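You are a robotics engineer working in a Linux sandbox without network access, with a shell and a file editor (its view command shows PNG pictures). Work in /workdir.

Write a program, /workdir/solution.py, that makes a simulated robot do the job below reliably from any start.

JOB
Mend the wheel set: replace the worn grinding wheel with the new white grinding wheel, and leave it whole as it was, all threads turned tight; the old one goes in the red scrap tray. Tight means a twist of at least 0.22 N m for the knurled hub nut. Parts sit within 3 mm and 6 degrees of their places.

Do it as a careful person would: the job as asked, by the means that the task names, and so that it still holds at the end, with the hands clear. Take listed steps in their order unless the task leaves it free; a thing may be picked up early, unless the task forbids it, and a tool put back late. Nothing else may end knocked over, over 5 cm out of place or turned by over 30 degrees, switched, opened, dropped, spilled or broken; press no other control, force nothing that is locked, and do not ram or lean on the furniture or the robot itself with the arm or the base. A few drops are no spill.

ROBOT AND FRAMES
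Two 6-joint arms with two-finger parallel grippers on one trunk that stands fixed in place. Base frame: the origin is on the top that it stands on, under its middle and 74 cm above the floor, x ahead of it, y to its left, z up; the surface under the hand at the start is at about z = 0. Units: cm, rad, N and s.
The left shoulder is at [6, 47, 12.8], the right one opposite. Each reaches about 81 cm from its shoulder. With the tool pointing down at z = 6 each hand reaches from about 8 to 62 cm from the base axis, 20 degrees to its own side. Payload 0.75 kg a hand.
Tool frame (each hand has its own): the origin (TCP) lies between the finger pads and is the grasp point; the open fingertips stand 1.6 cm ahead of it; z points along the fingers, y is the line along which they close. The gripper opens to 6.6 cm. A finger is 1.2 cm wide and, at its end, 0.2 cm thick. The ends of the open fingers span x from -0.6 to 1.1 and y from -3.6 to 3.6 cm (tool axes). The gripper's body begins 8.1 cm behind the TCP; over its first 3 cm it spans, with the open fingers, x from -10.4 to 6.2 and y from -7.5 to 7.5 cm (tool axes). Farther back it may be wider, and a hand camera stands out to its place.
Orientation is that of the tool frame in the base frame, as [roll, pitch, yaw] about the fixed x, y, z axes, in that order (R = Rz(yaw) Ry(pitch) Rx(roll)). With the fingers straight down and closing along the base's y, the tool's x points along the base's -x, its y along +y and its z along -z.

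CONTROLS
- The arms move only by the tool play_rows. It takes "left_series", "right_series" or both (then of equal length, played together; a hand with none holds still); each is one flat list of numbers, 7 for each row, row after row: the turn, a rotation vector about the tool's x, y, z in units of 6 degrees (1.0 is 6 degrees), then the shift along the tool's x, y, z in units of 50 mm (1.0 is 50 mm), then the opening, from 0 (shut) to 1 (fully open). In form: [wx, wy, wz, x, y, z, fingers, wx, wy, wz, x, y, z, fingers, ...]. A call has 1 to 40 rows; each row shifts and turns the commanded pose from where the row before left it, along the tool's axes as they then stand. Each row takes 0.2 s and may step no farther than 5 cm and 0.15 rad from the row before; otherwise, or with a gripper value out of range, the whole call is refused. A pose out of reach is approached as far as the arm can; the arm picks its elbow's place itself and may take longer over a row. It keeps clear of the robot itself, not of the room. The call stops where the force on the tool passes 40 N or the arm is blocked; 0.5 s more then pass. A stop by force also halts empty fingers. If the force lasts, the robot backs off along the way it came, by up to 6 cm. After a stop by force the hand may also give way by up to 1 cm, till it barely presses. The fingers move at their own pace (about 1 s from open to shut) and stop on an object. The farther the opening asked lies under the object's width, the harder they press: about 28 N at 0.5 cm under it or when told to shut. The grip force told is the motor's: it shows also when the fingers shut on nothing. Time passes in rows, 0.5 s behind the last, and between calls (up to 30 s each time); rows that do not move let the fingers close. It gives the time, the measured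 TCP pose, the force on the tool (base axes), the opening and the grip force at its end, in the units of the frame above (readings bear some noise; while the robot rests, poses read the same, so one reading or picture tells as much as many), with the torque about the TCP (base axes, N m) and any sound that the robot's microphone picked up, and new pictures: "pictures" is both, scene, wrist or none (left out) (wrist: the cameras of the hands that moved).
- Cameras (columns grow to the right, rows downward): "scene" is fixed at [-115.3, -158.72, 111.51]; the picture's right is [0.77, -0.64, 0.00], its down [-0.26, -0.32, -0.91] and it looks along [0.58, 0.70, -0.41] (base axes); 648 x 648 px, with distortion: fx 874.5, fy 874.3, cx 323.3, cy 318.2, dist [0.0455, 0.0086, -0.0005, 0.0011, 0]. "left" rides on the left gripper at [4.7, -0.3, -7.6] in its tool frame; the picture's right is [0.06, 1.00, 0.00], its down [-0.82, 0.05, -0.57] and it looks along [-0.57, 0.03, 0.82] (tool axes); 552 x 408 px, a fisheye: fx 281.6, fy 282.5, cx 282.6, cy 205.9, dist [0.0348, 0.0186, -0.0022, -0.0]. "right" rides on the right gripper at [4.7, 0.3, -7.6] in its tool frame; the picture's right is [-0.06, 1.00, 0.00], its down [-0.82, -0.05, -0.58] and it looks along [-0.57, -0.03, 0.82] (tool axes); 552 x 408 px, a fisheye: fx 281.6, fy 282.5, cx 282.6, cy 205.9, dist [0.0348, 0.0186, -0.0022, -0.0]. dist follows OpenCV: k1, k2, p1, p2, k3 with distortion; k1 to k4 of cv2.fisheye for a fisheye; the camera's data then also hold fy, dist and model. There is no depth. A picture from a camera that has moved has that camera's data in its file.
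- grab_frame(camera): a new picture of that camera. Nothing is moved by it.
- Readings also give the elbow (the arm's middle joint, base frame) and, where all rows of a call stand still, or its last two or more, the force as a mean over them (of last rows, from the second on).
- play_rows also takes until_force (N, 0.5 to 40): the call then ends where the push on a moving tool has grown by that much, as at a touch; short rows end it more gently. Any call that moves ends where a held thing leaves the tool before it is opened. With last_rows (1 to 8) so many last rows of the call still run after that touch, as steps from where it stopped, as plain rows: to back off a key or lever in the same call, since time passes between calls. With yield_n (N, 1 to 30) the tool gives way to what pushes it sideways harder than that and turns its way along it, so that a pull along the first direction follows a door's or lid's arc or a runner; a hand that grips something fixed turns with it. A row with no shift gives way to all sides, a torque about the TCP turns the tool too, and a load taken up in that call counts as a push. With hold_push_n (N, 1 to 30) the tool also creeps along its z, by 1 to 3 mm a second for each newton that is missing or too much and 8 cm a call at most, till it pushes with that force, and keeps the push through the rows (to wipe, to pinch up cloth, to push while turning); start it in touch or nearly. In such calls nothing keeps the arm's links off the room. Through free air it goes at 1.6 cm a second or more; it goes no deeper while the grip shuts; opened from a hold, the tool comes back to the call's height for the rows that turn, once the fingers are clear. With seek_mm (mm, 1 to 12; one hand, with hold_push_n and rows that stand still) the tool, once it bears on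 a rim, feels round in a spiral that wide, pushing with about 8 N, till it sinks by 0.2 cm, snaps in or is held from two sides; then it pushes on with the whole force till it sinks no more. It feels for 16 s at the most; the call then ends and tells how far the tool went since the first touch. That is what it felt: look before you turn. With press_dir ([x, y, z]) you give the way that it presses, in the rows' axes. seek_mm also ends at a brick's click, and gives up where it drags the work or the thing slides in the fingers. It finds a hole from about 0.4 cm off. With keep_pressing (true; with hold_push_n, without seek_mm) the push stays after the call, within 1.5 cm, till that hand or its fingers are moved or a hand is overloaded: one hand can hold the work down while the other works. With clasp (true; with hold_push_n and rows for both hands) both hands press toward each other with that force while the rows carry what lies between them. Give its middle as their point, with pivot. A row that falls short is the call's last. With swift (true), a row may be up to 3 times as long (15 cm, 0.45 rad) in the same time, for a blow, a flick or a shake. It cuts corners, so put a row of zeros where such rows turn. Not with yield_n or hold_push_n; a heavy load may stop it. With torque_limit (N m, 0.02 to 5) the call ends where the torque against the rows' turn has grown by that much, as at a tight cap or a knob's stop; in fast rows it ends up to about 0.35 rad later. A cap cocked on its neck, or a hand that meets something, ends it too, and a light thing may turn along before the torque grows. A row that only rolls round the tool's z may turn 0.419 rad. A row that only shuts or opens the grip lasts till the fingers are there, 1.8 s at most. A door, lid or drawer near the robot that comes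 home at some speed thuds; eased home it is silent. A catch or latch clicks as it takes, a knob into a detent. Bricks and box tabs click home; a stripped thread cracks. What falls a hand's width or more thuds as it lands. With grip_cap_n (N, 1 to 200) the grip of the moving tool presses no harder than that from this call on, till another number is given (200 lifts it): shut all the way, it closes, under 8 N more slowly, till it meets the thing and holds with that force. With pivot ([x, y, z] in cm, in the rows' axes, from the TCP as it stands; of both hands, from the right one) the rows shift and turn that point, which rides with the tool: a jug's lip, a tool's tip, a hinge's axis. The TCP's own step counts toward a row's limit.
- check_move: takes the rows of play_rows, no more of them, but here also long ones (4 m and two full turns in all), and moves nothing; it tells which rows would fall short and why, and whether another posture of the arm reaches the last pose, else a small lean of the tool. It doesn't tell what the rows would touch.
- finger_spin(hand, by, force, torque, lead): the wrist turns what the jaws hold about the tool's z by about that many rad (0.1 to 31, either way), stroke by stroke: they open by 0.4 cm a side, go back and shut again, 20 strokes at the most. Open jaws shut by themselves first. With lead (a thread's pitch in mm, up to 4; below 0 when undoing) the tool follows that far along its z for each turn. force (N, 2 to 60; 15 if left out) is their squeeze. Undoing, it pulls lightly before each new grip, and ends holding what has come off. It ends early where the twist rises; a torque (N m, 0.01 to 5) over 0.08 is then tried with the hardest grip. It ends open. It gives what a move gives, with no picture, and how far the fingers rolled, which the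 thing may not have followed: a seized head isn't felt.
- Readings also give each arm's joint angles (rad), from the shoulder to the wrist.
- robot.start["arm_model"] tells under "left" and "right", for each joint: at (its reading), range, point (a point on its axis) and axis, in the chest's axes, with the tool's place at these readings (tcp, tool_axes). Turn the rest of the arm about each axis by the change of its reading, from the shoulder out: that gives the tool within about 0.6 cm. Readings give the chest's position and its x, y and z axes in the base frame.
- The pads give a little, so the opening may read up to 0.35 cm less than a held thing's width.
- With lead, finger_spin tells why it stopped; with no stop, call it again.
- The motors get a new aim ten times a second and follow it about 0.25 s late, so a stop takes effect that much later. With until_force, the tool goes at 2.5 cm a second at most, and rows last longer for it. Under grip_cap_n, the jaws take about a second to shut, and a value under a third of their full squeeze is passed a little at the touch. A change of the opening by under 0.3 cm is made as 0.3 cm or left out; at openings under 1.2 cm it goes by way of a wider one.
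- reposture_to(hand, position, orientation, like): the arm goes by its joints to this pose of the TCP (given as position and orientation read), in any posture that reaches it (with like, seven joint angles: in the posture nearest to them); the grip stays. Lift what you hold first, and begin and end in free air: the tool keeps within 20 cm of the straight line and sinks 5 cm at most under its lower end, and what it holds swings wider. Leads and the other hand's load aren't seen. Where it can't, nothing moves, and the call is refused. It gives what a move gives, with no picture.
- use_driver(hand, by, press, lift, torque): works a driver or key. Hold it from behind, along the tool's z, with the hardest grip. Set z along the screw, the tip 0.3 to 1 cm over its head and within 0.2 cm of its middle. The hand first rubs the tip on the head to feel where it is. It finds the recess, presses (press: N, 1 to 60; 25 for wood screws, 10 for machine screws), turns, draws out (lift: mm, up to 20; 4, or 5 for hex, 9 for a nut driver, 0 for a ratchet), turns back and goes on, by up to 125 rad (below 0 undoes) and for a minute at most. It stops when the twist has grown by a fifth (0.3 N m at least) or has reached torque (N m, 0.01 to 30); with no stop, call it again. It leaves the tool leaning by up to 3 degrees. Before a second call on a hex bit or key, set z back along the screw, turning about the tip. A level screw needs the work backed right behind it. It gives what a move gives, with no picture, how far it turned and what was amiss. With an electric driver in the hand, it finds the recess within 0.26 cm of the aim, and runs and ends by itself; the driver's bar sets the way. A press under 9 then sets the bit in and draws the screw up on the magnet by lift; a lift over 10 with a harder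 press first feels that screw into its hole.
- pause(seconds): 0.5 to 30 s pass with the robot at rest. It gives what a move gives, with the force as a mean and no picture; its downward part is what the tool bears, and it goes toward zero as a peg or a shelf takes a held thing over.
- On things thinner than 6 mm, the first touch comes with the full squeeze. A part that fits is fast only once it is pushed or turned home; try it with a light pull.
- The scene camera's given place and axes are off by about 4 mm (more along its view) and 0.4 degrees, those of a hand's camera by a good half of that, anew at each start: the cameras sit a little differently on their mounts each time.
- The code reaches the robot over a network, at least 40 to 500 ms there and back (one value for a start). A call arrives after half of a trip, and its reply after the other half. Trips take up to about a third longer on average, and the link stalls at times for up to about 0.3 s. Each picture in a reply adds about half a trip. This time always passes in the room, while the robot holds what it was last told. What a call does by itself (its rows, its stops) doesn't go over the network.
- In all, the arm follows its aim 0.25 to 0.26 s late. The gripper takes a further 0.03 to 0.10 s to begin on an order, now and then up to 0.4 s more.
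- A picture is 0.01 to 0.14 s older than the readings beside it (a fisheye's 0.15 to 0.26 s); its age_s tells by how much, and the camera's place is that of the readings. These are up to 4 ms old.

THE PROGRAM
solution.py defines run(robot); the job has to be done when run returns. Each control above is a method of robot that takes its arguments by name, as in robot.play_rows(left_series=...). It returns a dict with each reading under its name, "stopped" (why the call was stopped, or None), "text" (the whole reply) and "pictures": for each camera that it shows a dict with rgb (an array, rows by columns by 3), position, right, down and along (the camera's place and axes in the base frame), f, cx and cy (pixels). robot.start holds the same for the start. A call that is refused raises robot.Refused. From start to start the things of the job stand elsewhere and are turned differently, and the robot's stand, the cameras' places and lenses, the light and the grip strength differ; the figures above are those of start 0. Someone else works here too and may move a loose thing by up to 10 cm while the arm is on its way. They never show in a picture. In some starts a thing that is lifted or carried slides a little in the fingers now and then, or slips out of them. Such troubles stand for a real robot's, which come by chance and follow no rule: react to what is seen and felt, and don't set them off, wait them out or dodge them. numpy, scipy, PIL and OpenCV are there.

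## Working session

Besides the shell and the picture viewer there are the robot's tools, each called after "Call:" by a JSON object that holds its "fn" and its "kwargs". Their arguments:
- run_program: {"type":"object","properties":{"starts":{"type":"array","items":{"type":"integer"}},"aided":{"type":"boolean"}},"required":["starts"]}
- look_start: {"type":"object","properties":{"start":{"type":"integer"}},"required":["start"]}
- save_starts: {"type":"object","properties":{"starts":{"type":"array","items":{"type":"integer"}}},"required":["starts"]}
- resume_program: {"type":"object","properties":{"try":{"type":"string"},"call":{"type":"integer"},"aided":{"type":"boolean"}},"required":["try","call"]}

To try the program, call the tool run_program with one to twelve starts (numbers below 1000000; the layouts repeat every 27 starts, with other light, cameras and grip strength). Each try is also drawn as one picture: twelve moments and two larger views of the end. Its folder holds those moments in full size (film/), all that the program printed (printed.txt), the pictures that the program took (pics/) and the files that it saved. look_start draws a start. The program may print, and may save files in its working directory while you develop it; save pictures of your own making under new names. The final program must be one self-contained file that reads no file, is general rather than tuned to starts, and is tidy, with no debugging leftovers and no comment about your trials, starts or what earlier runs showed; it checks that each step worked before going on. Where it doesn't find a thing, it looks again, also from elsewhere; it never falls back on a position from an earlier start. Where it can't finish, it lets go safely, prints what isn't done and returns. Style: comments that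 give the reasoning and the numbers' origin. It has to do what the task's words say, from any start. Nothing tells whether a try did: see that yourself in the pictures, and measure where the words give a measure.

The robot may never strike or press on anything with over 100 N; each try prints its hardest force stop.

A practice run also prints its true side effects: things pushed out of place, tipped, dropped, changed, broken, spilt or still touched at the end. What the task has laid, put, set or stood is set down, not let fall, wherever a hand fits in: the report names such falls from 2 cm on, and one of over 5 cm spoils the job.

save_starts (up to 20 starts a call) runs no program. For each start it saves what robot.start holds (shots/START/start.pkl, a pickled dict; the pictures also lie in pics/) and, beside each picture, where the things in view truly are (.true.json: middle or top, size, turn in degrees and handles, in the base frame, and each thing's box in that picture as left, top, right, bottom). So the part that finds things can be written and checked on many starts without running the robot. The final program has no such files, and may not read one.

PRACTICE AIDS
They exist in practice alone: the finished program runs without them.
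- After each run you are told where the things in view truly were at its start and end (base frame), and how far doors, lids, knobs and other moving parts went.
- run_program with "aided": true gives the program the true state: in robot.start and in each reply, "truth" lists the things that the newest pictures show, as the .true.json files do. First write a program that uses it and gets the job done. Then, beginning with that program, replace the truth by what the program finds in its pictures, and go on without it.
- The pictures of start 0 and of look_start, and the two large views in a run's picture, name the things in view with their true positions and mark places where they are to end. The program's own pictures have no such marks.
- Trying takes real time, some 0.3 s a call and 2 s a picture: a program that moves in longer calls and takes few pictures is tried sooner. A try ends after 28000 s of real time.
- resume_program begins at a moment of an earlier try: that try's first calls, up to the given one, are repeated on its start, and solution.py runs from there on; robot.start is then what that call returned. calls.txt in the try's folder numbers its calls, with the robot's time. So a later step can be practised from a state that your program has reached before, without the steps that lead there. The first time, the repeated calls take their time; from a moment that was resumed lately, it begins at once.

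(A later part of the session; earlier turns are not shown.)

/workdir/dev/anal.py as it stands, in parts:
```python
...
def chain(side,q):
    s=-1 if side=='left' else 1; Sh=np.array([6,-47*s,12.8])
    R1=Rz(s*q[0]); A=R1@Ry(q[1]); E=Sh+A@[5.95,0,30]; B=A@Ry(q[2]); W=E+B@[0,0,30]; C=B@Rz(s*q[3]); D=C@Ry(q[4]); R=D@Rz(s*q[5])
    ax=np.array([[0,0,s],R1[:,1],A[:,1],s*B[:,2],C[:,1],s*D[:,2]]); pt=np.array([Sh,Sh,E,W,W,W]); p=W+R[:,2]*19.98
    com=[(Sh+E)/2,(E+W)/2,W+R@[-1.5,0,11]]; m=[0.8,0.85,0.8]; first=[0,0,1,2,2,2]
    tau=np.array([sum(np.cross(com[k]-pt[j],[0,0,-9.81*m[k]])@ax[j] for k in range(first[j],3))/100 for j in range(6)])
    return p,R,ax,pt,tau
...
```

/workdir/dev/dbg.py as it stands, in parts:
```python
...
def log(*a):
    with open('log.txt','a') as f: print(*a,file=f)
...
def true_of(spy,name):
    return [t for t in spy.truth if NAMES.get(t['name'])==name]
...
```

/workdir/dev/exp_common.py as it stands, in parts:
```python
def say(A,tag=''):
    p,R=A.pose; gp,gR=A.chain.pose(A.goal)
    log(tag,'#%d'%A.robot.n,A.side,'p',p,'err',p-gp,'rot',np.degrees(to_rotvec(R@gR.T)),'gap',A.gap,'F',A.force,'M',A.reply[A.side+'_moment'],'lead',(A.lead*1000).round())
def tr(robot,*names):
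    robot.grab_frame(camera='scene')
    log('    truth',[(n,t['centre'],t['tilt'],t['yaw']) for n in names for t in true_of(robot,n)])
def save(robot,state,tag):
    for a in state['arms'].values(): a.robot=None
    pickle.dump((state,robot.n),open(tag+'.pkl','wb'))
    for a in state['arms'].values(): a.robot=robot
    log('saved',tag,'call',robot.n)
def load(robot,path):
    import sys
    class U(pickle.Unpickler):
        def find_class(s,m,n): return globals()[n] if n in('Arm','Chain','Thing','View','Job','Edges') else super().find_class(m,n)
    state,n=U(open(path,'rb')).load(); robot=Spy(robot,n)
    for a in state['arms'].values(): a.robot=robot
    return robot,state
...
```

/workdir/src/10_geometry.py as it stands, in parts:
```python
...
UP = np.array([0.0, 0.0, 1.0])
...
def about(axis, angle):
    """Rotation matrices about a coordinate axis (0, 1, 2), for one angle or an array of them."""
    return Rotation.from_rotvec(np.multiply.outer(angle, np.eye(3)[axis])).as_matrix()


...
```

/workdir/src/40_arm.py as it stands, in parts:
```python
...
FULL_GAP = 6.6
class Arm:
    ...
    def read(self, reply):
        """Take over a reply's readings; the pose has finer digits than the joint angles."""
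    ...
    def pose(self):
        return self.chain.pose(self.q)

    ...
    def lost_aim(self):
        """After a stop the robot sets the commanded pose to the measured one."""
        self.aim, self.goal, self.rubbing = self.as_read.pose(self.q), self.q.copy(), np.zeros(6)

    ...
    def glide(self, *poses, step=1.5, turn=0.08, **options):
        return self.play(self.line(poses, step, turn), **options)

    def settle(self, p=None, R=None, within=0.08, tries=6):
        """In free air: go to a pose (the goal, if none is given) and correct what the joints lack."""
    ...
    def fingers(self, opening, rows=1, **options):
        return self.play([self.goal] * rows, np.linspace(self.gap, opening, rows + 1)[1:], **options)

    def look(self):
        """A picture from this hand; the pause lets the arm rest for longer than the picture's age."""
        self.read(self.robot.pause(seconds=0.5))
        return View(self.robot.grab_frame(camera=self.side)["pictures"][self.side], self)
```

```bash
cd /workdir; cat src/10_geometry.py src/20_things.py
```

```text
import numpy as np
import cv2
from scipy.spatial.transform import Rotation

UP = np.array([0.0, 0.0, 1.0])


class Trouble(Exception):
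    """A step could not be done, also at a second attempt."""


# ---------------------------------------------------------------- geometry

def about(axis, angle):
    """Rotation matrices about a coordinate axis (0, 1, 2), for one angle or an array of them."""
    return Rotation.from_rotvec(np.multiply.outer(angle, np.eye(3)[axis])).as_matrix()


def from_rotvec(vector):
    return Rotation.from_rotvec(vector).as_matrix()


def to_rotvec(matrix):
    return Rotation.from_matrix(matrix).as_rotvec()


def unit(v):
    return v / (np.linalg.norm(v, axis=-1, keepdims=True) + 1e-12)


def wrap(angle):
    return (angle + np.pi) % (2 * np.pi) - np.pi


def heading(angle):
    return np.array([np.cos(angle), np.sin(angle), 0.0])


def axes(z, x):
    """The frame with this z axis whose x axis is as near to `x` as can be."""
    z = unit(np.asarray(z, float))
    x = unit(x - z * np.dot(x, z))
    return np.column_stack([x, np.cross(z, x), z])


def between(poses, step=1.5, turn=0.08):
    """Poses (position, rotation) along straight lines through the given ones, as two arrays."""
    ps, Rs = [poses[0][0]], [poses[0][1]]
    for (p0, R0), (p1, R1) in zip(poses, poses[1:]):
        w = to_rotvec(R0.T @ R1)
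        n = max(1, int(np.ceil(max(np.linalg.norm(p1 - p0) / step, np.linalg.norm(w) / turn))))
        for t in np.arange(1, n + 1) / n:
            ps.append(p0 + t * (p1 - p0))
            Rs.append(R0 @ from_rotvec(t * w))
    return np.array(ps), np.array(Rs)


# ---------------------------------------------------------------- kinematics

# Link vectors in cm with all joints at zero, worked out from robot.start["arm_model"].
UPPER_ARM, FOREARM, HAND = np.array([5.95, 0.0, 30.0]), 30.0, 19.98

# What the readings of an arm get wrong, with the spread expected of each figure: the zeros of
# the six joints (the wrist's make up the stated 2 to 6 degrees), the base's place and lean,
# and the hand camera's place and turn on its mount (stated as about 2 mm and 0.2 degrees).
ERROR_SPREAD = np.r_[np.radians([0.8, 0.8, 0.8, 3, 3, 3]), [0.5] * 3, np.radians([0.6] * 2),
                     [0.25] * 3, np.radians([0.25] * 3)]


class Chain:
    """Kinematics of one arm. With `error` at zero it is the model that the readings follow."""

    def __init__(self, side, start):
        model = start["arm_model"][side]
        self.sign = np.sign(model["axis"][0][2])
        self.shoulder = np.add(model["point"][1], start["chest position"])
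        self.limits = np.delete(model["range"], 2, axis=0).T
        self.error = np.zeros(len(ERROR_SPREAD))

    def base(self):
        return self.shoulder + self.error[6:9], from_rotvec(np.r_[self.error[9:11], 0.0])

    def links(self, q):
        """Orientations of the six links, then the places of shoulder, elbow, wrist and TCP."""
        q = np.asarray(q) + self.error[:6]
        shoulder, R = self.base()
        turns = []
        for j, axis in enumerate((2, 1, 1, 2, 1, 2)):
            R = R @ about(axis, q[..., j] * (self.sign if axis == 2 else 1))
            turns.append(R)
        elbow = shoulder + turns[1] @ UPPER_ARM
        wrist = elbow + FOREARM * turns[2][..., 2]
        return turns, shoulder + 0 * elbow, elbow, wrist, wrist + HAND * R[..., 2]

    def pose(self, q):
        turns, _, _, _, tcp = self.links(q)
        return tcp, turns[5]

    def jacobian(self, q):
        """Motion of the TCP (cm) and turn of the tool (rad) per radian of each joint."""
        turns, shoulder, elbow, wrist, tcp = self.links(q)
        ax = np.stack([R[..., 1] if j in (1, 2, 4) else self.sign * R[..., 2]
                       for j, R in enumerate(turns)], -2)
        at = np.stack([shoulder, shoulder, elbow, wrist, wrist, wrist], -2)
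        return np.cross(ax, tcp[..., None, :] - at), ax

    def solve(self, p, R, bend):
        """Elbow-up joint angles for poses, the wrist bent to the side `bend` (+1 or -1).

        NaN where out of reach; the limits are left to `margin`."""
        shoulder, lean = self.base()
        R = lean.T @ R
        d = (p - shoulder) @ lean - HAND * R[..., 2]
        upper, span = np.linalg.norm(UPPER_ARM), np.linalg.norm(d, axis=-1)
        span = np.where((span < upper + FOREARM - 0.1) & (span > 5), span, np.nan)
        yaw = np.arctan2(d[..., 1], d[..., 0])
        line = np.arctan2(np.hypot(d[..., 0], d[..., 1]), d[..., 2])
        lift = (line - np.arccos((upper ** 2 + span ** 2 - FOREARM ** 2) / (2 * upper * span))
                - np.arctan2(UPPER_ARM[0], UPPER_ARM[2]))
        fore = line + np.arccos((FOREARM ** 2 + span ** 2 - upper ** 2) / (2 * FOREARM * span))
        M = np.swapaxes(about(2, yaw) @ about(1, np.nan_to_num(fore)), -1, -2) @ R
        roll = np.arctan2(bend * M[..., 1, 2], bend * M[..., 0, 2])
        spin = np.arctan2(bend * M[..., 2, 1], -bend * M[..., 2, 0])
        pitch = bend * np.arccos(np.clip(M[..., 2, 2], -1, 1))
        q = np.stack([self.sign * yaw, lift, fore - lift, self.sign * roll, pitch, self.sign * spin], -1)
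        return wrap(q - self.error[:6])

    def margin(self, q):
        """How far (rad) the joints are from their ends; below zero also where there is no solution."""
        return np.nan_to_num(np.minimum(q - self.limits[0], self.limits[1] - q), nan=-1.0).min(-1)


def hand_spheres(gap):
    """The hand as spheres (x, y, z, radius) in the tool frame, the fingers `gap` cm apart.

    The rail and the bracket on -x have the stated spans; the fingers' taper is as the
    other hand's camera sees it."""
    finger = [(0.25, 0.2, 1.2, 0.45), (0.2, 0.7, -0.4, 0.8), (0.9, 1.2, -2.5, 1.1), (-0.9, 1.2, -2.5, 1.1),
              (2.0, 1.6, -5.0, 1.3), (-2.0, 1.6, -5.0, 1.3), (1.2, 1.6, -7.0, 1.3), (-1.2, 1.6, -7.0, 1.3)]
    spheres = [(x, s * (gap / 2 + y), z, r) for s in (-1, 1) for x, y, z, r in finger]
    spheres += [(x, y, z, 0.3) for x in (-2, 2) for y in (-7.2, -4.5, 4.5, 7.2) for z in (-8.4, -10.2)]
    spheres += [(4.5, 0, -9, 1.8), (0, 0, -12, 3), (0, 0, -16, 3.3), (-5, 0, -13, 2), (-8.3, 0, -13, 2.9)]
    return np.array(spheres)


def arm_spheres(chain, q, hand):
    """Centres (poses, spheres, 3) and radii of the spheres on the hand, upper arm and forearm."""
    turns, shoulder, elbow, wrist, tcp = chain.links(np.atleast_2d(q))
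    on_hand = tcp[:, None] + hand[:, :3] @ np.swapaxes(turns[5], 1, 2)
    on_arm = [shoulder + length * turns[1][..., 2] for length in (6, 12, 18, 24, 30)]
    on_arm += [elbow + t * (wrist - elbow) for t in np.linspace(0, 1, 6)]
    radii = [3.5, 3, 3, 3, 3, 3.6, 3.1, 3.1, 3.1, 3.1, 3.8]
    return np.concatenate([on_hand, np.stack(on_arm, 1)], 1), np.r_[hand[:, 3], radii]


def box_distance(excess):
    """Signed distance to a box or cylinder from how far a point lies beyond each of its half sizes."""
    return np.linalg.norm(np.maximum(excess, 0), axis=-1) + np.minimum(excess.max(-1), 0)


def rod_distance(P, a, b, radius):
    v = np.subtract(b, a)
    t = np.clip((P - a) @ v / (v @ v), 0, 1)
    return np.linalg.norm(P - a - t[..., None] * v, axis=-1) - radius


# ---------------------------------------------------------------- the things

# Colours (RGB) of upward faces in even light; pictures are scaled so that the bench has its one.
COLOURS = {"bench": (140, 165, 195), "pink": (230, 155, 165), "label": (45, 85, 160),
           "white": (225, 224, 216), "black": (45, 45, 47), "brass": (160, 110, 35),
           "steel": (150, 150, 150), "green": (25, 95, 50), "worn": (75, 72, 65),
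           "blue": (25, 45, 100), "red": (150, 20, 25), "grey": (130, 130, 128)}


def disc(radius, foot, top, colour, bore=0.0):
    return ("disc", (radius, bore), foot, top, colour)


def block(half_x, half_y, foot, top, colour):
    return ("block", (half_x, half_y), foot, top, colour)


def wheel_shape(colour):
    """150 x 13 x 31.75 mm, as printed on the wheels' labels."""
    return [disc(7.5, 0, 1.3, colour, 1.7), disc(3.97, 1.3, 1.31, "label", 1.7)]


# Sizes in cm, each thing from the middle of its foot.
SHAPES = {
    "hub": [block(6, 6, 0, 1.05, "blue"), disc(2.4, 1.05, 5.9, "blue"), disc(2.9, 5.9, 6.9, "steel"),
            disc(1.55, 6.9, 14.9, "steel"), disc(1.2, 14.9, 16.8, "steel")],
    "worn wheel": wheel_shape("worn"), "white wheel": wheel_shape("white"),
    "pink wheel": wheel_shape("pink"),
    "spacer": [disc(2.9, 0, 2.5, "green", 1.7)], "flange": [disc(2.9, 0, 1.6, "steel", 1.7)],
    "collar": [disc(2.25, 0, 1.5, "brass", 1.7)], "nut": [disc(2.48, 0, 2.0, "black", 1.4)],
    "rest": [disc(4.5, 0, 0.63, "black"), disc(2.8, 0.63, 3.4, "white"), disc(1.2, 3.4, 4.3, "white")],
    "tray": [block(10, 11, 0, 3, "red")],
    "mast foot": [disc(5.0, 0, 8, "grey")], "mast": [disc(3.0, 0, 52, "blue")],
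}

# Height of each part's foot on the hub: the hub's shoulder plus the parts under it.
SEATS = {"worn wheel": 6.9, "white wheel": 6.9, "spacer": 8.2, "pink wheel": 10.7, "flange": 12.0,
         "collar": 13.6, "nut": 15.15}


class Thing:
    """A thing of known shape and its pose. Only `outlined` things are matched with pictures."""

    def __init__(self, name, p, R=None, outlined=True):
        self.name, self.pieces, self.outlined = name, SHAPES[name], outlined
        self.p, self.R = np.array(p, float), np.eye(3) if R is None else R
        self.radius, self.height = self.pieces[0][1][0], self.pieces[0][3]

    def distance(self, P):
        X = (P - self.p) @ self.R
        radial = np.hypot(X[..., 0], X[..., 1])[..., None]
        found = []
        for kind, size, foot, top, _ in self.pieces:
            across = radial - size[0] if kind == "disc" else np.abs(X[..., :2]) - size
            along = np.abs(X[..., 2:] - (foot + top) / 2) - (top - foot) / 2
            found.append(box_distance(np.concatenate([across, along], -1)))
        return np.min(found, 0)

    def outline(self, eye, step):
        """Points on all edges that `eye` might see, and the edges' directions (own frame)."""
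        eye = (eye - self.p) @ self.R
        points, tangents = [], []

        def line(a, b):
            count = int(np.linalg.norm(b - a) / step)
            points.append(a + np.outer((np.arange(count) + 0.5) / max(count, 1), b - a))
            tangents.append(np.tile(unit(b - a), (count, 1)))

        def circle(radius, z):
            t = np.linspace(0, 2 * np.pi, max(12, int(2 * np.pi * radius / step)), endpoint=False)
            points.append(np.column_stack([radius * np.cos(t), radius * np.sin(t), z + 0 * t]))
            tangents.append(np.column_stack([-np.sin(t), np.cos(t), 0 * t]))

        for kind, size, foot, top, _ in self.pieces:
            for z in (top, foot) if top - foot > 0.1 else (top,):
                if kind == "block":
                    corners = np.array([(x * size[0], y * size[1], z)
                                        for x, y in ((1, 1), (1, -1), (-1, -1), (-1, 1))])
                    for i in range(4):
                        line(corners[i], corners[i - 1])
                else:
                    for radius in filter(None, size):
                        circle(radius, z)
            if kind == "disc" and np.hypot(*eye[:2]) > size[0]:
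                for side in (-1, 1):
                    t = np.arctan2(eye[1], eye[0]) + side * np.arccos(size[0] / np.hypot(*eye[:2]))
                    line(size[0] * heading(t) + foot * UP, size[0] * heading(t) + top * UP)
        return np.vstack(points), np.vstack(tangents)


def cast_rays(things, eye, rays):
    """For each ray: how far it goes, the colour it meets and a number for that face (0: bench)."""
    depth = np.where(rays[:, 2] < -1e-6, eye[2] / np.maximum(-rays[:, 2], 1e-6), 1e4)
    colour = np.tile(np.array(COLOURS["bench"], float), (len(rays), 1))
    face, number = np.zeros(len(rays), int), 0
    for thing in things:
        o, d = (eye - thing.p) @ thing.R, rays @ thing.R
        d = np.where(np.abs(d) < 1e-9, 1e-9, d)
        a, b = d[:, 0] ** 2 + d[:, 1] ** 2, d[:, :2] @ o[:2]

        def through_tube(radius):
            square = b * b - a * (o[:2] @ o[:2] - radius ** 2)
            root = np.sqrt(np.maximum(square, 0))
            return (-b - root) / a, np.where(square > 0, (root - b) / a, -1e5)

        for kind, size, foot, top, name in thing.pieces:
            number += 2
            near, far = np.sort([(foot - o[2]) / d[:, 2], (top - o[2]) / d[:, 2]], axis=0)
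            if kind == "disc":
                enter, leave = through_tube(size[0])
            else:
                walls = np.sort([(s * np.array(size) - o[:2]) / d[:, :2] for s in (-1, 1)], axis=0)
                enter, leave = walls[0].max(1), walls[1].min(1)
            t = np.maximum(near, enter)
            if kind == "disc" and size[1]:
                enter, out = through_tube(size[1])
                t = np.where((enter < t) & (t < out), out, t)
            hit = (t < np.minimum(far, leave)) & (t > 0) & (t < depth)
            upright = (t > near)[hit]
            depth[hit], face[hit] = t[hit], number + upright
            colour[hit] = np.outer(np.where(upright, 0.72, 1.0), COLOURS[name])  # sides get less light
    return depth, colour, face
```

```bash
cd /workdir; cat src/30_vision.py src/40_arm.py
```

```text
# ---------------------------------------------------------------- pictures

# The hull of one finger in the tool frame (x, y beyond its inner tip, z).
FINGER_HULL = np.array([(-0.6, 0, 1.7), (0.7, 0, 1.7), (0.7, 0.3, 1.7), (3.4, 0.4, -4.8), (3.4, 2.9, -4.8),
                        (-3, 0.4, -5.5), (-3, 2.9, -5.5), (-2.4, 0.5, -8), (-2.4, 3, -8), (2, 3, -7)])


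def tint(colour):
    """A colour without its brightness; the offset keeps the grain of dark pixels out of it."""
    return unit(colour + 12.0)


def likeness(colour, expected):
    return np.exp(-np.square(tint(colour) - tint(expected)).sum(-1) / 0.04)


def camera_axes(picture):
    left, _, right = np.linalg.svd(np.column_stack([picture[k] for k in ("right", "down", "along")]))
    return left @ right


class View:
    """A picture and where its camera stood.

    A hand's camera stands where the arm's calibrated chain puts it, plus a `slack` (shift and
    turn) of its own; the scene camera has only the slack."""

    def __init__(self, picture, arm=None):
        self.picture, self.arm = picture, arm
        self.rgb = picture["rgb"].astype(np.float32)
        self.clear = np.ones(self.rgb.shape[:2], bool)
        self.slack = np.zeros(6)
        self.q = None if arm is None else arm.q.copy()
        self.place()
        if arm is not None:
            self.mask_fingers(arm.gap)

    def mounted(self):
        if self.arm is None:
            return np.array(self.picture["position"], float), camera_axes(self.picture)
        p, R = self.arm.chain.pose(self.q)
        error = self.arm.chain.error
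        return p + R @ (self.arm.camera_p + error[11:14]), R @ from_rotvec(error[14:]) @ self.arm.camera_R

    def place(self):
        p, R = self.mounted()
        self.p, self.R = p + self.slack[:3], from_rotvec(self.slack[3:]) @ R

    def error_jacobian(self):
        """How the camera shifts and turns with each of the arm's error figures."""
        error, columns = self.arm.chain.error, []
        p, R = self.mounted()
        for i in range(len(error)):
            error[i] += 1e-4
            p1, R1 = self.mounted()
            error[i] -= 1e-4
            columns.append(np.r_[p1 - p, to_rotvec(R1 @ R.T)] / 1e-4)
        return np.array(columns).T

    def mask_fingers(self, gap):
        p, R = self.arm.chain.pose(self.q)
        mask = np.zeros(self.clear.shape, np.uint8)
        for side in (-1, 1):
            hull = (FINGER_HULL + [0, gap / 2, 0]) * [1, side, 1]
            points = np.array([a + t * (b - a) for a in hull for b in hull for t in (0, 0.25, 0.5)])
            cv2.fillConvexPoly(mask, cv2.convexHull(self.project(points @ R.T + p).astype(np.int32)), 1)
        self.clear = cv2.dilate(mask, np.ones((17, 17), np.uint8)) == 0

    def lens(self, X):
        picture, k = self.picture, self.picture["dist"]
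        if picture["model"] == "fisheye":
            r = np.hypot(X[..., 0], X[..., 1]) + 1e-9
            t = np.arctan2(r, X[..., 2])
            s = t * np.polyval([k[3], k[2], k[1], k[0], 1], t * t) / r
            x, y = X[..., 0] * s, X[..., 1] * s
        else:
            a, b = (X[..., i] / np.maximum(X[..., 2], 1e-3) for i in (0, 1))
            r2 = a * a + b * b
            s = np.polyval([k[4], k[1], k[0], 1], r2)
            x = a * s + 2 * k[2] * a * b + k[3] * (r2 + 2 * a * a)
            y = b * s + 2 * k[3] * a * b + k[2] * (r2 + 2 * b * b)
        return np.stack([picture["cx"] + picture["f"] * x, picture["cy"] + picture["fy"] * y], -1)

    def project(self, P):
        return self.lens((P - self.p) @ self.R)

    def shows(self, uv, border=4):
        """Which pixel places lie in the picture and not behind the hand's own fingers."""
        limit = np.array(self.clear.shape[::-1]) - 1
        inside = ((uv > border) & (uv < limit - border)).all(-1)
        at = np.clip(uv, 0, limit).round().astype(int)
        return inside & self.clear[at[..., 1], at[..., 0]]

    def sample(self, uv, image=None):
        uv = uv.astype(np.float32)
        return cv2.remap(self.rgb if image is None else image, uv[..., 0], uv[..., 1], cv2.INTER_LINEAR,
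                         borderMode=cv2.BORDER_REPLICATE)


class Edges:
    """The edges of the things that a view should show, with the colours on their two sides."""

    def __init__(self, view, things, spacing=4.0):
        self.view = view
        pixel, rows = 1 / view.picture["f"], []
        for i, thing in enumerate(things):
            if thing.outlined:
                own, along = thing.outline(view.p, spacing * pixel * np.linalg.norm(thing.p - view.p))
                rows.append(np.column_stack([own, own @ thing.R.T + thing.p, along @ thing.R.T,
                                             np.full(len(own), i)]))
        rows = np.vstack(rows)
        rows = rows[view.shows(view.project(rows[:, 3:6]))]
        rays = unit(rows[:, 3:6] - view.p)
        across = unit(np.cross(rays, rows[:, 6:9]))
        depth = cast_rays(things, view.p, rays)[0]
        (_, a, face_a), (_, b, face_b), (_, _, wide_a), (_, _, wide_b) = (
            cast_rays(things, view.p, rays + across * pixel * k) for k in (0.7, -0.7, 2.5, -2.5))
        # Keep edges that nothing hides and that have 2.5 pixels of one face on either side.
        keep = ((depth > np.linalg.norm(rows[:, 3:6] - view.p, axis=1) - 0.15) & (face_a != face_b)
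                & (face_a == wide_a) & (face_b == wide_b))
        rows, self.a, self.b = rows[keep], a[keep], b[keep]
        self.own, self.P, self.thing = rows[:, :3], rows[:, 3:6], rows[:, 9].astype(int)
        self.uv = view.project(self.P)
        along = unit(view.project(self.P + 0.01 * rows[:, 6:9]) - self.uv)
        self.normal = along[:, ::-1] * [1, -1]
        outward = view.project(self.P + 0.01 * across[keep]) - self.uv
        self.normal *= np.sign((outward * self.normal).sum(1))[:, None]
        self.target, self.score = self.uv, np.zeros(len(rows))
        self.miss = self.weight = self.score

    def match(self, reach):
        """Find each edge in the picture within `reach` pixels along its normal."""
        if not len(self.uv):
            return
        s = np.arange(-reach - 3, reach + 3.01, 0.5)
        line = self.uv[:, None] + s[:, None] * self.normal[:, None]
        sideways = self.normal[:, None, ::-1] * [1, -1]
        colours = np.mean([self.view.sample(line + k * sideways) for k in (-1.2, 0, 1.2)], 0)
        a = (colours[:, 9:-3] + colours[:, 8:-4] + colours[:, 7:-5]) / 3
        b = (colours[:, 3:-9] + colours[:, 4:-8] + colours[:, 5:-7]) / 3
        step, s = np.linalg.norm(a - b, axis=2), s[6:-6]
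        like_a = likeness(colours[:, 11:-1], self.a[:, None])
        like_b = likeness(colours[:, 1:-11], self.b[:, None])
        sense = np.maximum((unit(a - b) * unit(self.a - self.b)[:, None]).sum(2), 0)
        contrast = np.tanh(step / (0.06 * np.linalg.norm(a + b, axis=2) + 5))
        score = contrast * (0.25 + 0.75 * sense) * (0.3 * (like_a + like_b) + 0.4 * like_a * like_b)
        peak = np.pad((step[:, 1:-1] >= step[:, :-2]) & (step[:, 1:-1] > step[:, 2:]), ((0, 0), (1, 1)))
        j = np.clip((score * peak * np.exp(-0.5 * (s / reach) ** 2)).argmax(1), 1, len(s) - 2)
        i = np.arange(len(j))
        before, at, after = step[i, j - 1], step[i, j], step[i, j + 1]
        offset = s[j] + 0.25 * np.clip((before - after) / np.minimum(before - 2 * at + after, -1e-6), -1, 1)
        self.target = self.uv + offset[:, None] * self.normal
        self.score = (score * peak)[i, j]

    def agreement(self, uv, width):
        """How well the picture bears out the edges at trial places uv (trials, edges, 2)."""
        image = cv2.GaussianBlur(self.view.rgb, (0, 0), 0.4 * width)
        a, b = (self.view.sample(uv + k * width * self.normal, image) for k in (1, -1))
        rise = np.maximum(((a - b) * unit(self.a - self.b)).sum(2), 0)
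        contrast = np.tanh(rise / (0.1 * np.linalg.norm(a + b, axis=2) + 8))
        return (contrast * likeness(a, self.a) * likeness(b, self.b)).sum(1)


def adjust(views, things, loose=(), slack=(0.03, 0.001), arms=(), reaches=(6, 4, 3, 2), edges=None):
    """Fit poses so that the things' edges fall on those in the pictures (robust Gauss-Newton).

    loose: (things that move as one, spreads of their shift and turn), one entry for each group.
    slack: spreads (cm, rad) of each hand camera's own shift and turn.
    arms: the arms whose error figures are fitted too.
    edges: matches to begin with. Returns the matches of each view."""
    first_view, first_arm = 6 * len(loose), 6 * (len(loose) + len(views))
    count = len(ERROR_SPREAD)
    # The scene camera's stated error is 4 mm, more along its view, and 0.4 degrees.
    spreads = np.concatenate([spread for _, spread in loose]
                             + [np.repeat(slack if view.arm else (0.6, 0.008), 3) for view in views]
                             + [ERROR_SPREAD] * len(arms))
    stiffness = 1 / np.maximum(spreads, 1e-6) ** 2
    moved = np.zeros(first_view)
    for reach in reaches:
        if edges is None or reach is not reaches[0]:
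            edges = [Edges(view, things) for view in views]
            for found in edges:
                found.match(reach)
        by_error = [view.error_jacobian() if view.arm in arms else None for view in views]
        for _ in range(4):
            H = np.diag(stiffness)
            g = -stiffness * np.concatenate([moved] + [view.slack for view in views]
                                            + [arm.chain.error for arm in arms])
            places, turns = np.array([t.p for t in things]), np.array([t.R for t in things])
            for k, (view, found) in enumerate(zip(views, edges)):
                P = places[found.thing] + np.einsum("nij,nj->ni", turns[found.thing], found.own)
                uv = view.project(P)
                G = np.stack([((view.project(P + 0.01 * e) - uv) * found.normal).sum(1) / 0.01
                              for e in np.eye(3)], 1)
                found.miss = ((found.target - uv) * found.normal).sum(1)
                found.weight = found.score * (found.score > 0.12) / (1 + (found.miss / (0.3 * reach)) ** 2) ** 2
                J = np.zeros((len(P), len(g)))
                for i, (group, _) in enumerate(loose):
                    of = np.isin(found.thing, [things.index(t) for t in group])
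                    J[of, 6 * i:6 * i + 6] = np.hstack([G, np.cross(P - group[0].p, G)])[of]
                camera = -np.hstack([G, np.cross(P - view.p, G)])
                J[:, first_view + 6 * k:first_view + 6 * k + 6] = camera
                if by_error[k] is not None:
                    at = first_arm + count * arms.index(view.arm)
                    J[:, at:at + count] = camera @ by_error[k]
                # Neighbouring edge points share their errors, so each counts as good to a pixel only.
                H += J.T @ (J * found.weight[:, None])
                g += J.T @ (found.miss * found.weight)
            step = np.linalg.solve(H, g)
            moved += step[:first_view]
            for i, (group, _) in enumerate(loose):
                pivot, turn = group[0].p, from_rotvec(step[6 * i + 3:6 * i + 6])
                for thing in group:
                    thing.p, thing.R = pivot + turn @ (thing.p - pivot) + step[6 * i:6 * i + 3], turn @ thing.R
            for i, arm in enumerate(arms):
                arm.chain.error += step[first_arm + count * i:first_arm + count * (i + 1)]
            for k, view in enumerate(views):
                view.slack += step[first_view + 6 * k:first_view + 6 * k + 6]
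                view.place()
    return edges


def aim_view(view, things, degrees):
    """Turn a camera whose pose is only roughly known till the things' edges fall into place."""
    edges = Edges(view, things, 7.0)
    if not len(edges.P):
        return
    rays, best = (edges.P - view.p) @ view.R, np.zeros(3)
    for span, step, width in ((degrees, 1.0, 5), (1.0, 0.4, 3)):
        grid = np.radians(np.arange(-span, span + 0.01, step))
        turns = np.stack(np.meshgrid(grid, grid, grid[::2]), -1).reshape(-1, 3) + best
        uv = view.lens(rays @ np.swapaxes(from_rotvec(turns), 1, 2))
        best = turns[edges.agreement(uv, width).argmax()]
    view.slack[3:] = to_rotvec(view.R @ from_rotvec(best).T @ view.mounted()[1].T)
    view.place()


# ---------------------------------------------------------------- one arm

# How far (rad) a joint's command has to lead before the joint overcomes its friction, and how far
# the unloaded joint hangs below its command; both are read off the joints' angles in free moves.
FRICTION = np.array([2, 16, 6, 2.5, 3, 3]) / 1000
SAG = np.array([0, 18, 6, 0, 0, 0]) / 1000
FULL_GAP = 6.6


class Arm:
    """Moves one arm in true coordinates.

    Rows are steps of the commanded pose, so that pose is tracked in `aim`. The commands lead the
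    wanted joint angles by the friction (`rubbing`, -1 to 1 for each joint) and by `lead`, which
    is learned from the readings and holds the sag."""

    def __init__(self, robot, side):
        self.robot, self.side = robot, side
        self.as_read, self.chain = Chain(side, robot.start), Chain(side, robot.start)
        self.read(robot.start)
        p, R = self.aim = self.as_read.pose(self.q)
        picture = robot.start["pictures"][side]
        self.camera_p, self.camera_R = R.T @ (picture["position"] - p), R.T @ camera_axes(picture)
        self.opening, self.goal = self.gap, self.q.copy()
        self.lead, self.rubbing = -SAG, np.zeros(6)
        self.held = self.in_hand = None

    def read(self, reply):
        """Take over a reply's readings; the pose has finer digits than the joint angles."""
        self.reply, side = reply, self.side
        q = np.delete(reply[side + "_joint angles"], 2)
        p, R = self.as_read.pose(q)
        shift, turn = self.as_read.jacobian(q)
        seen = Rotation.from_euler("xyz", reply[side + "_orientation"]).as_matrix()
        A = np.vstack([shift.T / 0.01, turn.T / 0.0005, np.eye(6) / 0.001])
        b = np.r_[(reply[side + "_position"] - p) / 0.01, to_rotvec(seen @ R.T) / 0.0005, np.zeros(6)]
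        self.q = q + np.linalg.lstsq(A, b, rcond=None)[0]
        self.gap = reply[side + "_grip_width"]
        self.force = np.array(reply[side + "_wrist_force"])

    @property
    def pose(self):
        return self.chain.pose(self.q)

    @property
    def bend(self):
        return 1 if self.goal[4] > 0 else -1

    def lost_aim(self):
        """After a stop the robot sets the commanded pose to the measured one."""
        self.aim, self.goal, self.rubbing = self.as_read.pose(self.q), self.q.copy(), np.zeros(6)

    def play(self, path, openings=None, **options):
        """Run through joint angles, a row for each. Returns why the robot stopped, or None."""
        rows = []
        for i, q in enumerate(path):
            self.rubbing = np.clip(self.rubbing + (q - self.goal) / 0.003, -1, 1)
            self.goal = np.array(q)
            if openings is not None:
                self.opening = openings[i]
            ps, Rs = between([self.aim, self.as_read.pose(q + self.lead + FRICTION * self.rubbing)], 4.5, 0.14)
            for k in range(1, len(ps)):
                rows.append(np.r_[to_rotvec(Rs[k - 1].T @ Rs[k]) / np.radians(6),
                                  (ps[k] - ps[k - 1]) @ Rs[k - 1] / 5, np.clip(self.opening / FULL_GAP, 0, 1)])
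            self.aim = ps[-1], Rs[-1]
        for first in range(0, len(rows), 40):
            series = {self.side + "_series": np.ravel(rows[first:first + 40]).tolist()}
            self.read(self.robot.play_rows(**series, **options))
            if self.reply["stopped"] or "out of reach" in self.reply["text"]:
                self.lost_aim()
                return self.reply["stopped"] or "out of reach"
        return None

    def line(self, poses, step=1.5, turn=0.08):
        """Joint angles along straight lines from the present goal through true poses."""
        ps, Rs = between([self.chain.pose(self.goal)] + list(poses), step, turn)
        path = self.chain.solve(ps[1:], Rs[1:], self.bend)
        if (self.chain.margin(path) < 0).any():
            raise Trouble(f"the {self.side} arm cannot reach a pose")
        return path

    def glide(self, *poses, step=1.5, turn=0.08, **options):
        return self.play(self.line(poses, step, turn), **options)

    def settle(self, p=None, R=None, within=0.08, tries=6):
        """In free air: go to a pose (the goal, if none is given) and correct what the joints lack."""
        if p is not None:
            self.glide((p, R))
        goal = self.goal.copy()
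        p, R = self.chain.pose(goal)
        for _ in range(tries):
            self.lead = self.lead + 0.8 * (goal - self.q)
            now_p, now_R = self.pose
            if np.linalg.norm(now_p - p) < within and np.linalg.norm(to_rotvec(now_R @ R.T)) < 0.1 * within:
                break
            self.goal = self.q.copy()
            self.play([goal, goal])

    def swing(self, q):
        """Go to joint angles by the joints, which also passes through a straight wrist."""
        self.rubbing = np.clip(self.rubbing + (q - self.goal) / 0.003, -1, 1)
        command = q + self.lead + FRICTION * self.rubbing
        p, R = self.as_read.pose(command)
        self.read(self.robot.reposture_to(
            hand=self.side, position=p.tolist(), orientation=Rotation.from_matrix(R).as_euler("xyz").tolist(),
            like=np.insert(command, 2, 0).tolist()))
        self.aim, self.goal = (p, R), np.array(q)
        if self.reply["stopped"]:
            self.lost_aim()
        return self.reply["stopped"]

    def fingers(self, opening, rows=1, **options):
        return self.play([self.goal] * rows, np.linspace(self.gap, opening, rows + 1)[1:], **options)

    def look(self):
        """A picture from this hand; the pause lets the arm rest for longer than the picture's age."""
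        self.read(self.robot.pause(seconds=0.5))
        return View(self.robot.grab_frame(camera=self.side)["pictures"][self.side], self)
```

```bash
cd /workdir; cat dev/build.sh dev/dbg.py dev/exp_common.py dev/exp1.py dev/layouts.py dev/mont.py
```

```text
#!/bin/sh
# usage: build.sh [extra files]
cd /workdir; cat src/*.py "$@" > solution.py; python3 -m py_compile solution.py


import pickle, os, time
np.set_printoptions(precision=2, suppress=True, linewidth=190)
NAMES={'pink grinding wheel':'pink wheel','white grinding wheel':'white wheel','worn grinding wheel':'worn wheel','steel flange':'flange','brass thrust collar':'collar','knurled hub nut':'nut','green wheel spacer':'spacer','wheel rest':'rest','red scrap tray':'tray'}
def log(*a):
    with open('log.txt','a') as f: print(*a,file=f)
class Spy:
    """counts calls, keeps the newest truth"""
    def __init__(s,robot,n=0): s.r=robot; s.start=robot.start; s.Refused=robot.Refused; s.n=n; s.truth=robot.start.get('truth',[]); s.t=0
    def __getattr__(s,name):
        def f(**kw):
            d=getattr(s.r,name)(**kw); s.n+=1
            if d.get('truth'): s.truth=d['truth']
            s.t=d.get('time_s',s.t)
            extra=[l for l in d['text'].split('\n') if not l.startswith(('left_','right_','chest','time_s','taken','left joints','right joints','truth'))]
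            if extra or d['stopped']: log('   #%d %s'%(s.n,name),d['stopped'] or '',[e[:400] for e in extra if e not in str(d['stopped'])])
            return d
        return f
def true_of(spy,name):
    return [t for t in spy.truth if NAMES.get(t['name'])==name]
def draw(view,edges=None,k=1):
    im=cv2.resize(view.picture['rgb'][:,:,::-1],None,fx=k,fy=k,interpolation=cv2.INTER_CUBIC)
    if edges is not None:
        for (u,v),w in zip(edges.target-edges.miss[:,None]*edges.normal,edges.weight): cv2.circle(im,(int((u+.5)*k),int((v+.5)*k)),int(k>1),(0,255,0) if w>0.08 else (0,0,255),-1)
    return im

def say(A,tag=''):
    p,R=A.pose; gp,gR=A.chain.pose(A.goal)
    log(tag,'#%d'%A.robot.n,A.side,'p',p,'err',p-gp,'rot',np.degrees(to_rotvec(R@gR.T)),'gap',A.gap,'F',A.force,'M',A.reply[A.side+'_moment'],'lead',(A.lead*1000).round())
def tr(robot,*names):
    robot.grab_frame(camera='scene')
    log('    truth',[(n,t['centre'],t['tilt'],t['yaw']) for n in names for t in true_of(robot,n)])
def save(robot,state,tag):
    for a in state['arms'].values(): a.robot=None
    pickle.dump((state,robot.n),open(tag+'.pkl','wb'))
    for a in state['arms'].values(): a.robot=robot
    log('saved',tag,'call',robot.n)
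def load(robot,path):
    import sys
    class U(pickle.Unpickler):
        def find_class(s,m,n): return globals()[n] if n in('Arm','Chain','Thing','View','Job','Edges') else super().find_class(m,n)
    state,n=U(open(path,'rb')).load(); robot=Spy(robot,n)
    for a in state['arms'].values(): a.robot=robot
    return robot,state
def go(A,p,R,bend=None):
    qs=[A.chain.solve(np.array(p,float),R,b) for b in((1,-1) if bend is None else (bend,))]; qs=[q for q in qs if A.chain.margin(q)>0.03]
    A.swing(min(qs,key=lambda q:np.abs(q-A.q).sum()))
def rim(c,z,az,tilt,roll,back=0,r=6.4):
    u=heading(np.radians(az)); tilt=np.radians(tilt); R=axes(-u*np.cos(tilt)-UP*np.sin(tilt),roll*np.cross(UP,u))
    return np.r_[c[:2],z]+u*(r+back),R
def down(az): return axes(-UP,heading(np.radians(az)))
def run(robot):
    import sys,types
    m=types.ModuleType(__name__); m.__dict__.update(globals()); sys.modules[__name__]=m
    robot=Spy(robot); arms={s:Arm(robot,s) for s in('left','right')}; L,Rr=arms['left'],arms['right']
    S=np.r_[true_of(robot,'pink wheel')[0]['centre'][:2],0]
    things=[Thing('hub',S)]+[Thing(n,S+UP*SEATS[n]) for n in SEATS if n!='white wheel']
    for n in('white wheel','rest','tray'):
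        for t in true_of(robot,n): things.append(Thing(NAMES[t['name']],t['centre'][:2]+[t['foot_top_z'][0]],about(2,np.radians(t['yaw']))))
    things+=[Thing('mast foot',[0,0,0],outlined=False),Thing('mast',[0,0,7],about(1,-0.3),outlined=False)]
    views=[]; edges=[]
    for A,sg in((L,1),(Rr,-1)):
        for dp,z,x in(((0,14,27),(0,-.2,-1),(0,1,0)),((10,12,25),(-.2,-.2,-1),(1,.3,0)),((-6,14,26),(0,-.3,-1),(-1,1,0)),((6,18,28),(0,-1,-.8),(1,0,0)),((-3,18,28),(0,-1,-.9),(-1,0,0)),((0,16,24),(0,-1,-1.6),(0,1,0))):
            f=np.array([1,sg,1]); go(A,S+f*dp,axes(f*z,f*np.array(x,float)),1)
            V=A.look(); aim_view(V,things,9); edges+=adjust([V],things,slack=(2,.1),reaches=(10,7,5,3)); views.append(V)
        go(A,[30,47*sg,32],down(180),1)
    for V in views: V.slack[:]=0; V.place()
    edges=adjust(views,things,arms=[L,Rr],reaches=(100,),edges=edges); edges=adjust(views,things,arms=[L,Rr],reaches=(5,3,2))
    log('inl',np.array([np.mean(e.weight>.08) for e in edges]))
    for A in(L,Rr): e=A.chain.error; log(np.degrees(e[:6]),e[6:9],np.degrees(e[9:11]),e[11:14],np.degrees(e[14:]))
    state=dict(arms=arms,things=things,S=S); save(robot,state,'cal')
    A=L; go(A,S+UP*23,down(135),1); A.settle(); say(A,'hover'); A.look()
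    A.settle(S+UP*16.6,down(135)); say(A,'at nut'); A.look()
    A.fingers(0); say(A,'shut'); A.look(); tr(robot,'nut')
    save(robot,state,'nut')
    d=robot.finger_spin(hand='left',by=-6.3,lead=-2.0,force=28); A.read(d); say(A,'spun'); tr(robot,'nut')
    d=robot.finger_spin(hand='left',by=-25,lead=-2.0,force=20); A.read(d); say(A,'spun'); tr(robot,'nut'); A.look()
import json,pickle,numpy as np
def layout(s):
    seen={}
    for c in ['scene','left','right']:
        for t in json.load(open(f'/workdir/shots/{s}/pics/000_{c}.true.json'))['things']:
            seen[(t['name'],tuple(t.get('centre',t.get('top'))))]=t
    g=lambda n:[t for k,t in seen.items() if k[0]==n]
    n=g('knurled hub nut')[0]; S=np.array(n['centre'][:2]); sg=1 if n['yaw']<0 else -1
    tr=g('red scrap tray'); lf=g('leaflet')
    return dict(S=S,sg=sg,white=np.array(g('white grinding wheel')[0]['centre'][:2]),rests=[S+sg*np.array([15,16]),S+sg*np.array([1,31])],
      tray=(np.array(tr[0]['centre'][:2]),tr[0]['yaw']) if tr else (np.array([15,-22.]),-80),leaf=(np.array(lf[0]['centre'][:2]),lf[0]['yaw']) if lf else (S+sg*np.array([33,0]),-90*sg),start=pickle.load(open(f'/workdir/shots/{s}/start.pkl','rb')))
import sys,cv2,numpy as np
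def mont(files,cols,out='/tmp/m.png',scale=1.0):
    ims=[cv2.imread(f) if isinstance(f,str) else f for f in files]
    ims=[cv2.resize(i,None,fx=scale,fy=scale,interpolation=cv2.INTER_AREA if scale<1 else cv2.INTER_CUBIC) for i in ims]
    h=max(i.shape[0] for i in ims); w=max(i.shape[1] for i in ims)
    rows=(len(ims)+cols-1)//cols; M=np.zeros((rows*h,cols*w,3),np.uint8)
    for k,i in enumerate(ims):
        if isinstance(files[k],str): cv2.putText(i,files[k].split('/')[-1][:-4],(4,14),0,0.5,(0,255,255),1)
        M[k//cols*h:k//cols*h+i.shape[0],k%cols*w:k%cols*w+i.shape[1]]=i
    cv2.imwrite(out,M)
if __name__=='__main__': mont(sys.argv[3:],int(sys.argv[1]),scale=float(sys.argv[2]))
```

```bash
cd /workdir; ls runs/009_start2 runs/009_start2/pics | head -80; tail -30 runs/009_start2/log.txt; tail -20 runs/009_start2/calls.txt
```

```text
runs/009_start2:
cal.pkl
calls.txt
film
film.png
log.txt
nut.pkl
pics
printed.txt
solution.py

runs/009_start2/pics:
000_left.json
000_left.png
000_right.json
000_right.png
000_scene.json
000_scene.png
003_left.json
003_left.png
007_left.json
007_left.png
011_left.json
011_left.png
015_left.json
015_left.png
019_left.json
019_left.png
023_left.json
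023_left.png
028_right.json
028_right.png
031_right.json
031_right.png
035_right.json
035_right.png
039_right.json
039_right.png
043_right.json
043_right.png
047_right.json
047_right.png
057_left.json
057_left.png
061_left.json
061_left.png
065_left.json
065_left.png
066_scene.json
066_scene.png
069_scene.json
069_scene.png
072_scene.json
072_scene.png
074_left.json
074_left.png
inl [0.69 0.73 0.74 0.69 0.67 0.7  0.73 0.67 0.72 0.74 0.75 0.68]
[-0.5  -0.03 -0.06  1.79 -1.07  0.9 ] [-0.36  0.19 -0.13] [-0.14 -0.19] [0.07 0.16 0.12] [ 0.12 -0.06 -0.02]
[-0.02  0.5  -0.35 -0.03 -0.29  0.1 ] [-0.21  0.03  0.04] [-0.12 -0.48] [-0.02  0.12  0.05] [ 0.   -0.12 -0.01]
saved cal call 38
hover #43 left p [18.04  7.52 23.03] err [0.04 0.02 0.03] rot [0.12 0.09 0.02] gap 6.6 F [ 0.2 -3.9 -1.2] M [0.13, 0.05, 0.05] lead [ -0. -24.  -3.   0.  -6.   1.]
at nut #47 left p [18.07  7.52 16.62] err [0.07 0.02 0.02] rot [-0.22 -0.1   0.02] gap 6.6 F [ 0.3 -1.   4.3] M [0.03, 0.04, 0.01] lead [  2. -18.  -6.   1.   0.  -2.]
shut #50 left p [18.    7.58 16.49] err [ 0.    0.08 -0.11] rot [ 0.13 -0.05 -0.05] gap 4.95 F [-1.3  7.9 -0.6] M [-0.44, 0.07, 0.05] lead [  2. -18.  -6.   1.   0.  -2.]
    truth [('nut', [18.0, 7.5, 16.2], 0, -90.0)]
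saved nut call 53
   #54 finger_spin  ['fingers rolled: -2.164', 'strokes: 6']
spun #54 left p [18.06  7.57 16.1 ] err [ 0.06  0.07 -0.5 ] rot [  1.72  -0.36 120.04] gap 6.6 F [-0.1  2.8 -1.8] M [-0.15, -0.05, -0.02] lead [  2. -18.  -6.   1.   0.  -2.]
    truth [('nut', [18.0, 7.5, 16.2], 0, 34.0)]
   #56 finger_spin  ['fingers rolled: -9.442', 'strokes: 5']
spun #56 left p [18.06  7.64 16.29] err [ 0.06  0.14 -0.31] rot [  2.57  -0.68 128.42] gap 6.57 F [ 0.9 -0.5  0.1] M [-0.06, 0.0, -0.05] lead [  2. -18.  -6.   1.   0.  -2.]
    truth [('nut', [18.0, 7.5, 16.4], 0, -145.0)]
40 68.9 s play_rows
41 70.2 s play_rows
42 71.4 s play_rows
43 72.7 s play_rows
44 74.0 s pause
45 74.3 s grab_frame
46 76.3 s play_rows
47 77.5 s play_rows
48 78.9 s pause
49 79.2 s grab_frame
50 81.0 s play_rows
51 82.3 s pause
52 82.6 s grab_frame
53 83.1 s grab_frame
54 160.9 s finger_spin
55 161.2 s grab_frame
56 238.6 s finger_spin
57 238.9 s grab_frame
58 240.4 s pause
59 240.7 s grab_frame
```

View /tmp/m.png

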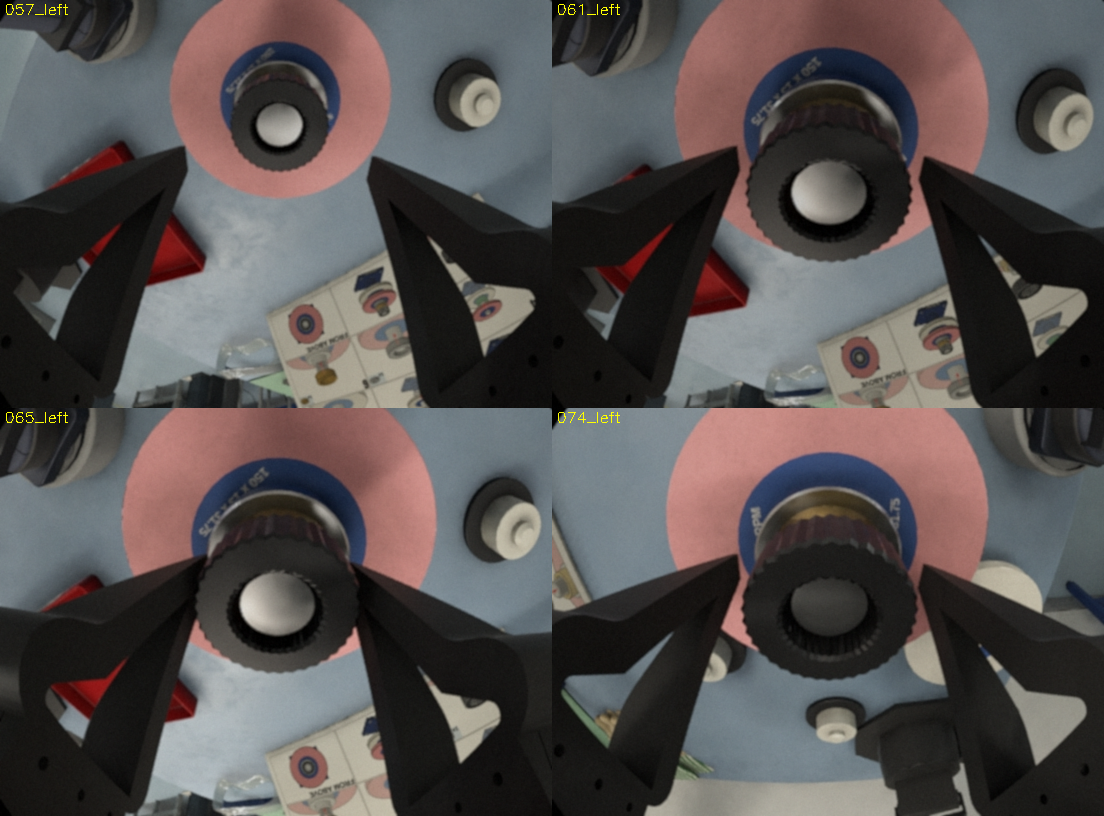

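View /workdir/start0/pics/000_scene.png

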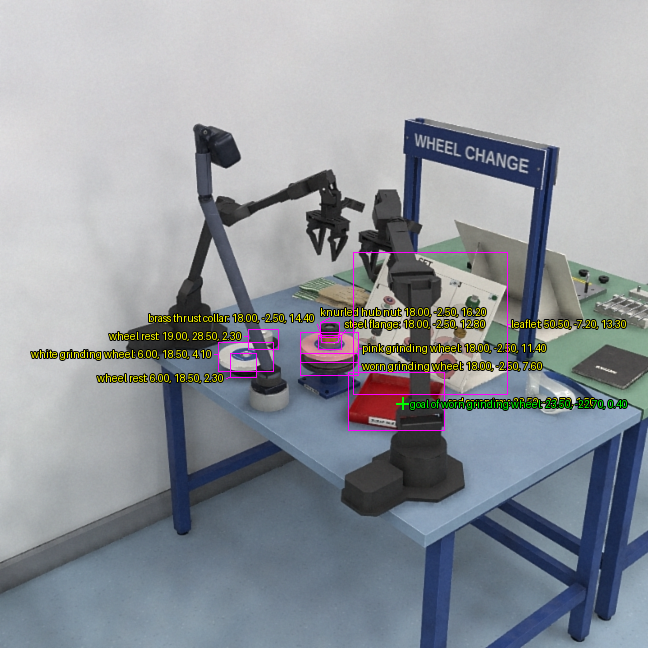

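```bash
cd /workdir; cat >> dev/exp_common.py <<'E'
def boot():
    import sys,types
    m=types.ModuleType(__name__); m.__dict__.update(globals()); sys.modules[__name__]=m
def roll(A,to,dz=0.0,step=0.4,**opt):
    """pure wrist roll to q6=to"""
    n=int(np.ceil(abs(to-A.goal[5])/step)); d=(to-A.goal[5])/n*A.chain.sign
    row=[0,0,d/np.radians(6),0,0,0,A.opening/FULL_GAP]
    A.read(A.robot.play_rows(**{A.side+'_series':row*n},**opt))
    if A.reply['stopped']: A.lost_aim(); return A.reply['stopped']
    A.aim=(A.aim[0],A.aim[1]@about(2,d*n)); A.goal=A.goal.copy(); A.goal[5]=to
E
cat > dev/exp2.py <<'E'
def run(robot):
    boot(); robot,state=load(robot,'/workdir/runs/009_start2/nut.pkl'); A=state['arms']['left']; S=state['S']
    log('q',A.q,A.chain.sign,A.chain.limits)
    sg=A.chain.sign
    # first: break loose slowly, logging the moment
    for k in range(6):
        roll(A,A.goal[5]-sg*0.05); say(A,'loosen'); log('  q6 lag',A.goal[5]-A.q[5])
    tr(robot,'nut')
    for k in range(7):
        A.fingers(6.2); roll(A,sg*2.85); 
        z=true_of(robot,'nut')[0]['centre'][2]+0.4
        p,R=A.chain.pose(A.goal); A.settle(np.r_[S[:2],z],R); say(A,'open')
        A.fingers(0); say(A,'shut'); roll(A,-sg*2.85); say(A,'rolled'); tr(robot,'nut','collar','pink wheel')
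        p,R=A.chain.pose(A.goal); A.glide((p+UP*0.6,R)); say(A,'pull'); tr(robot,'nut')
        if A.pose[0][2]>p[2]+0.4: break
        A.glide((p,R))
    A.look(); save(robot,state,'off')
E
dev/build.sh dev/dbg.py dev/exp_common.py dev/exp2.py
```

```text
(no output)
```

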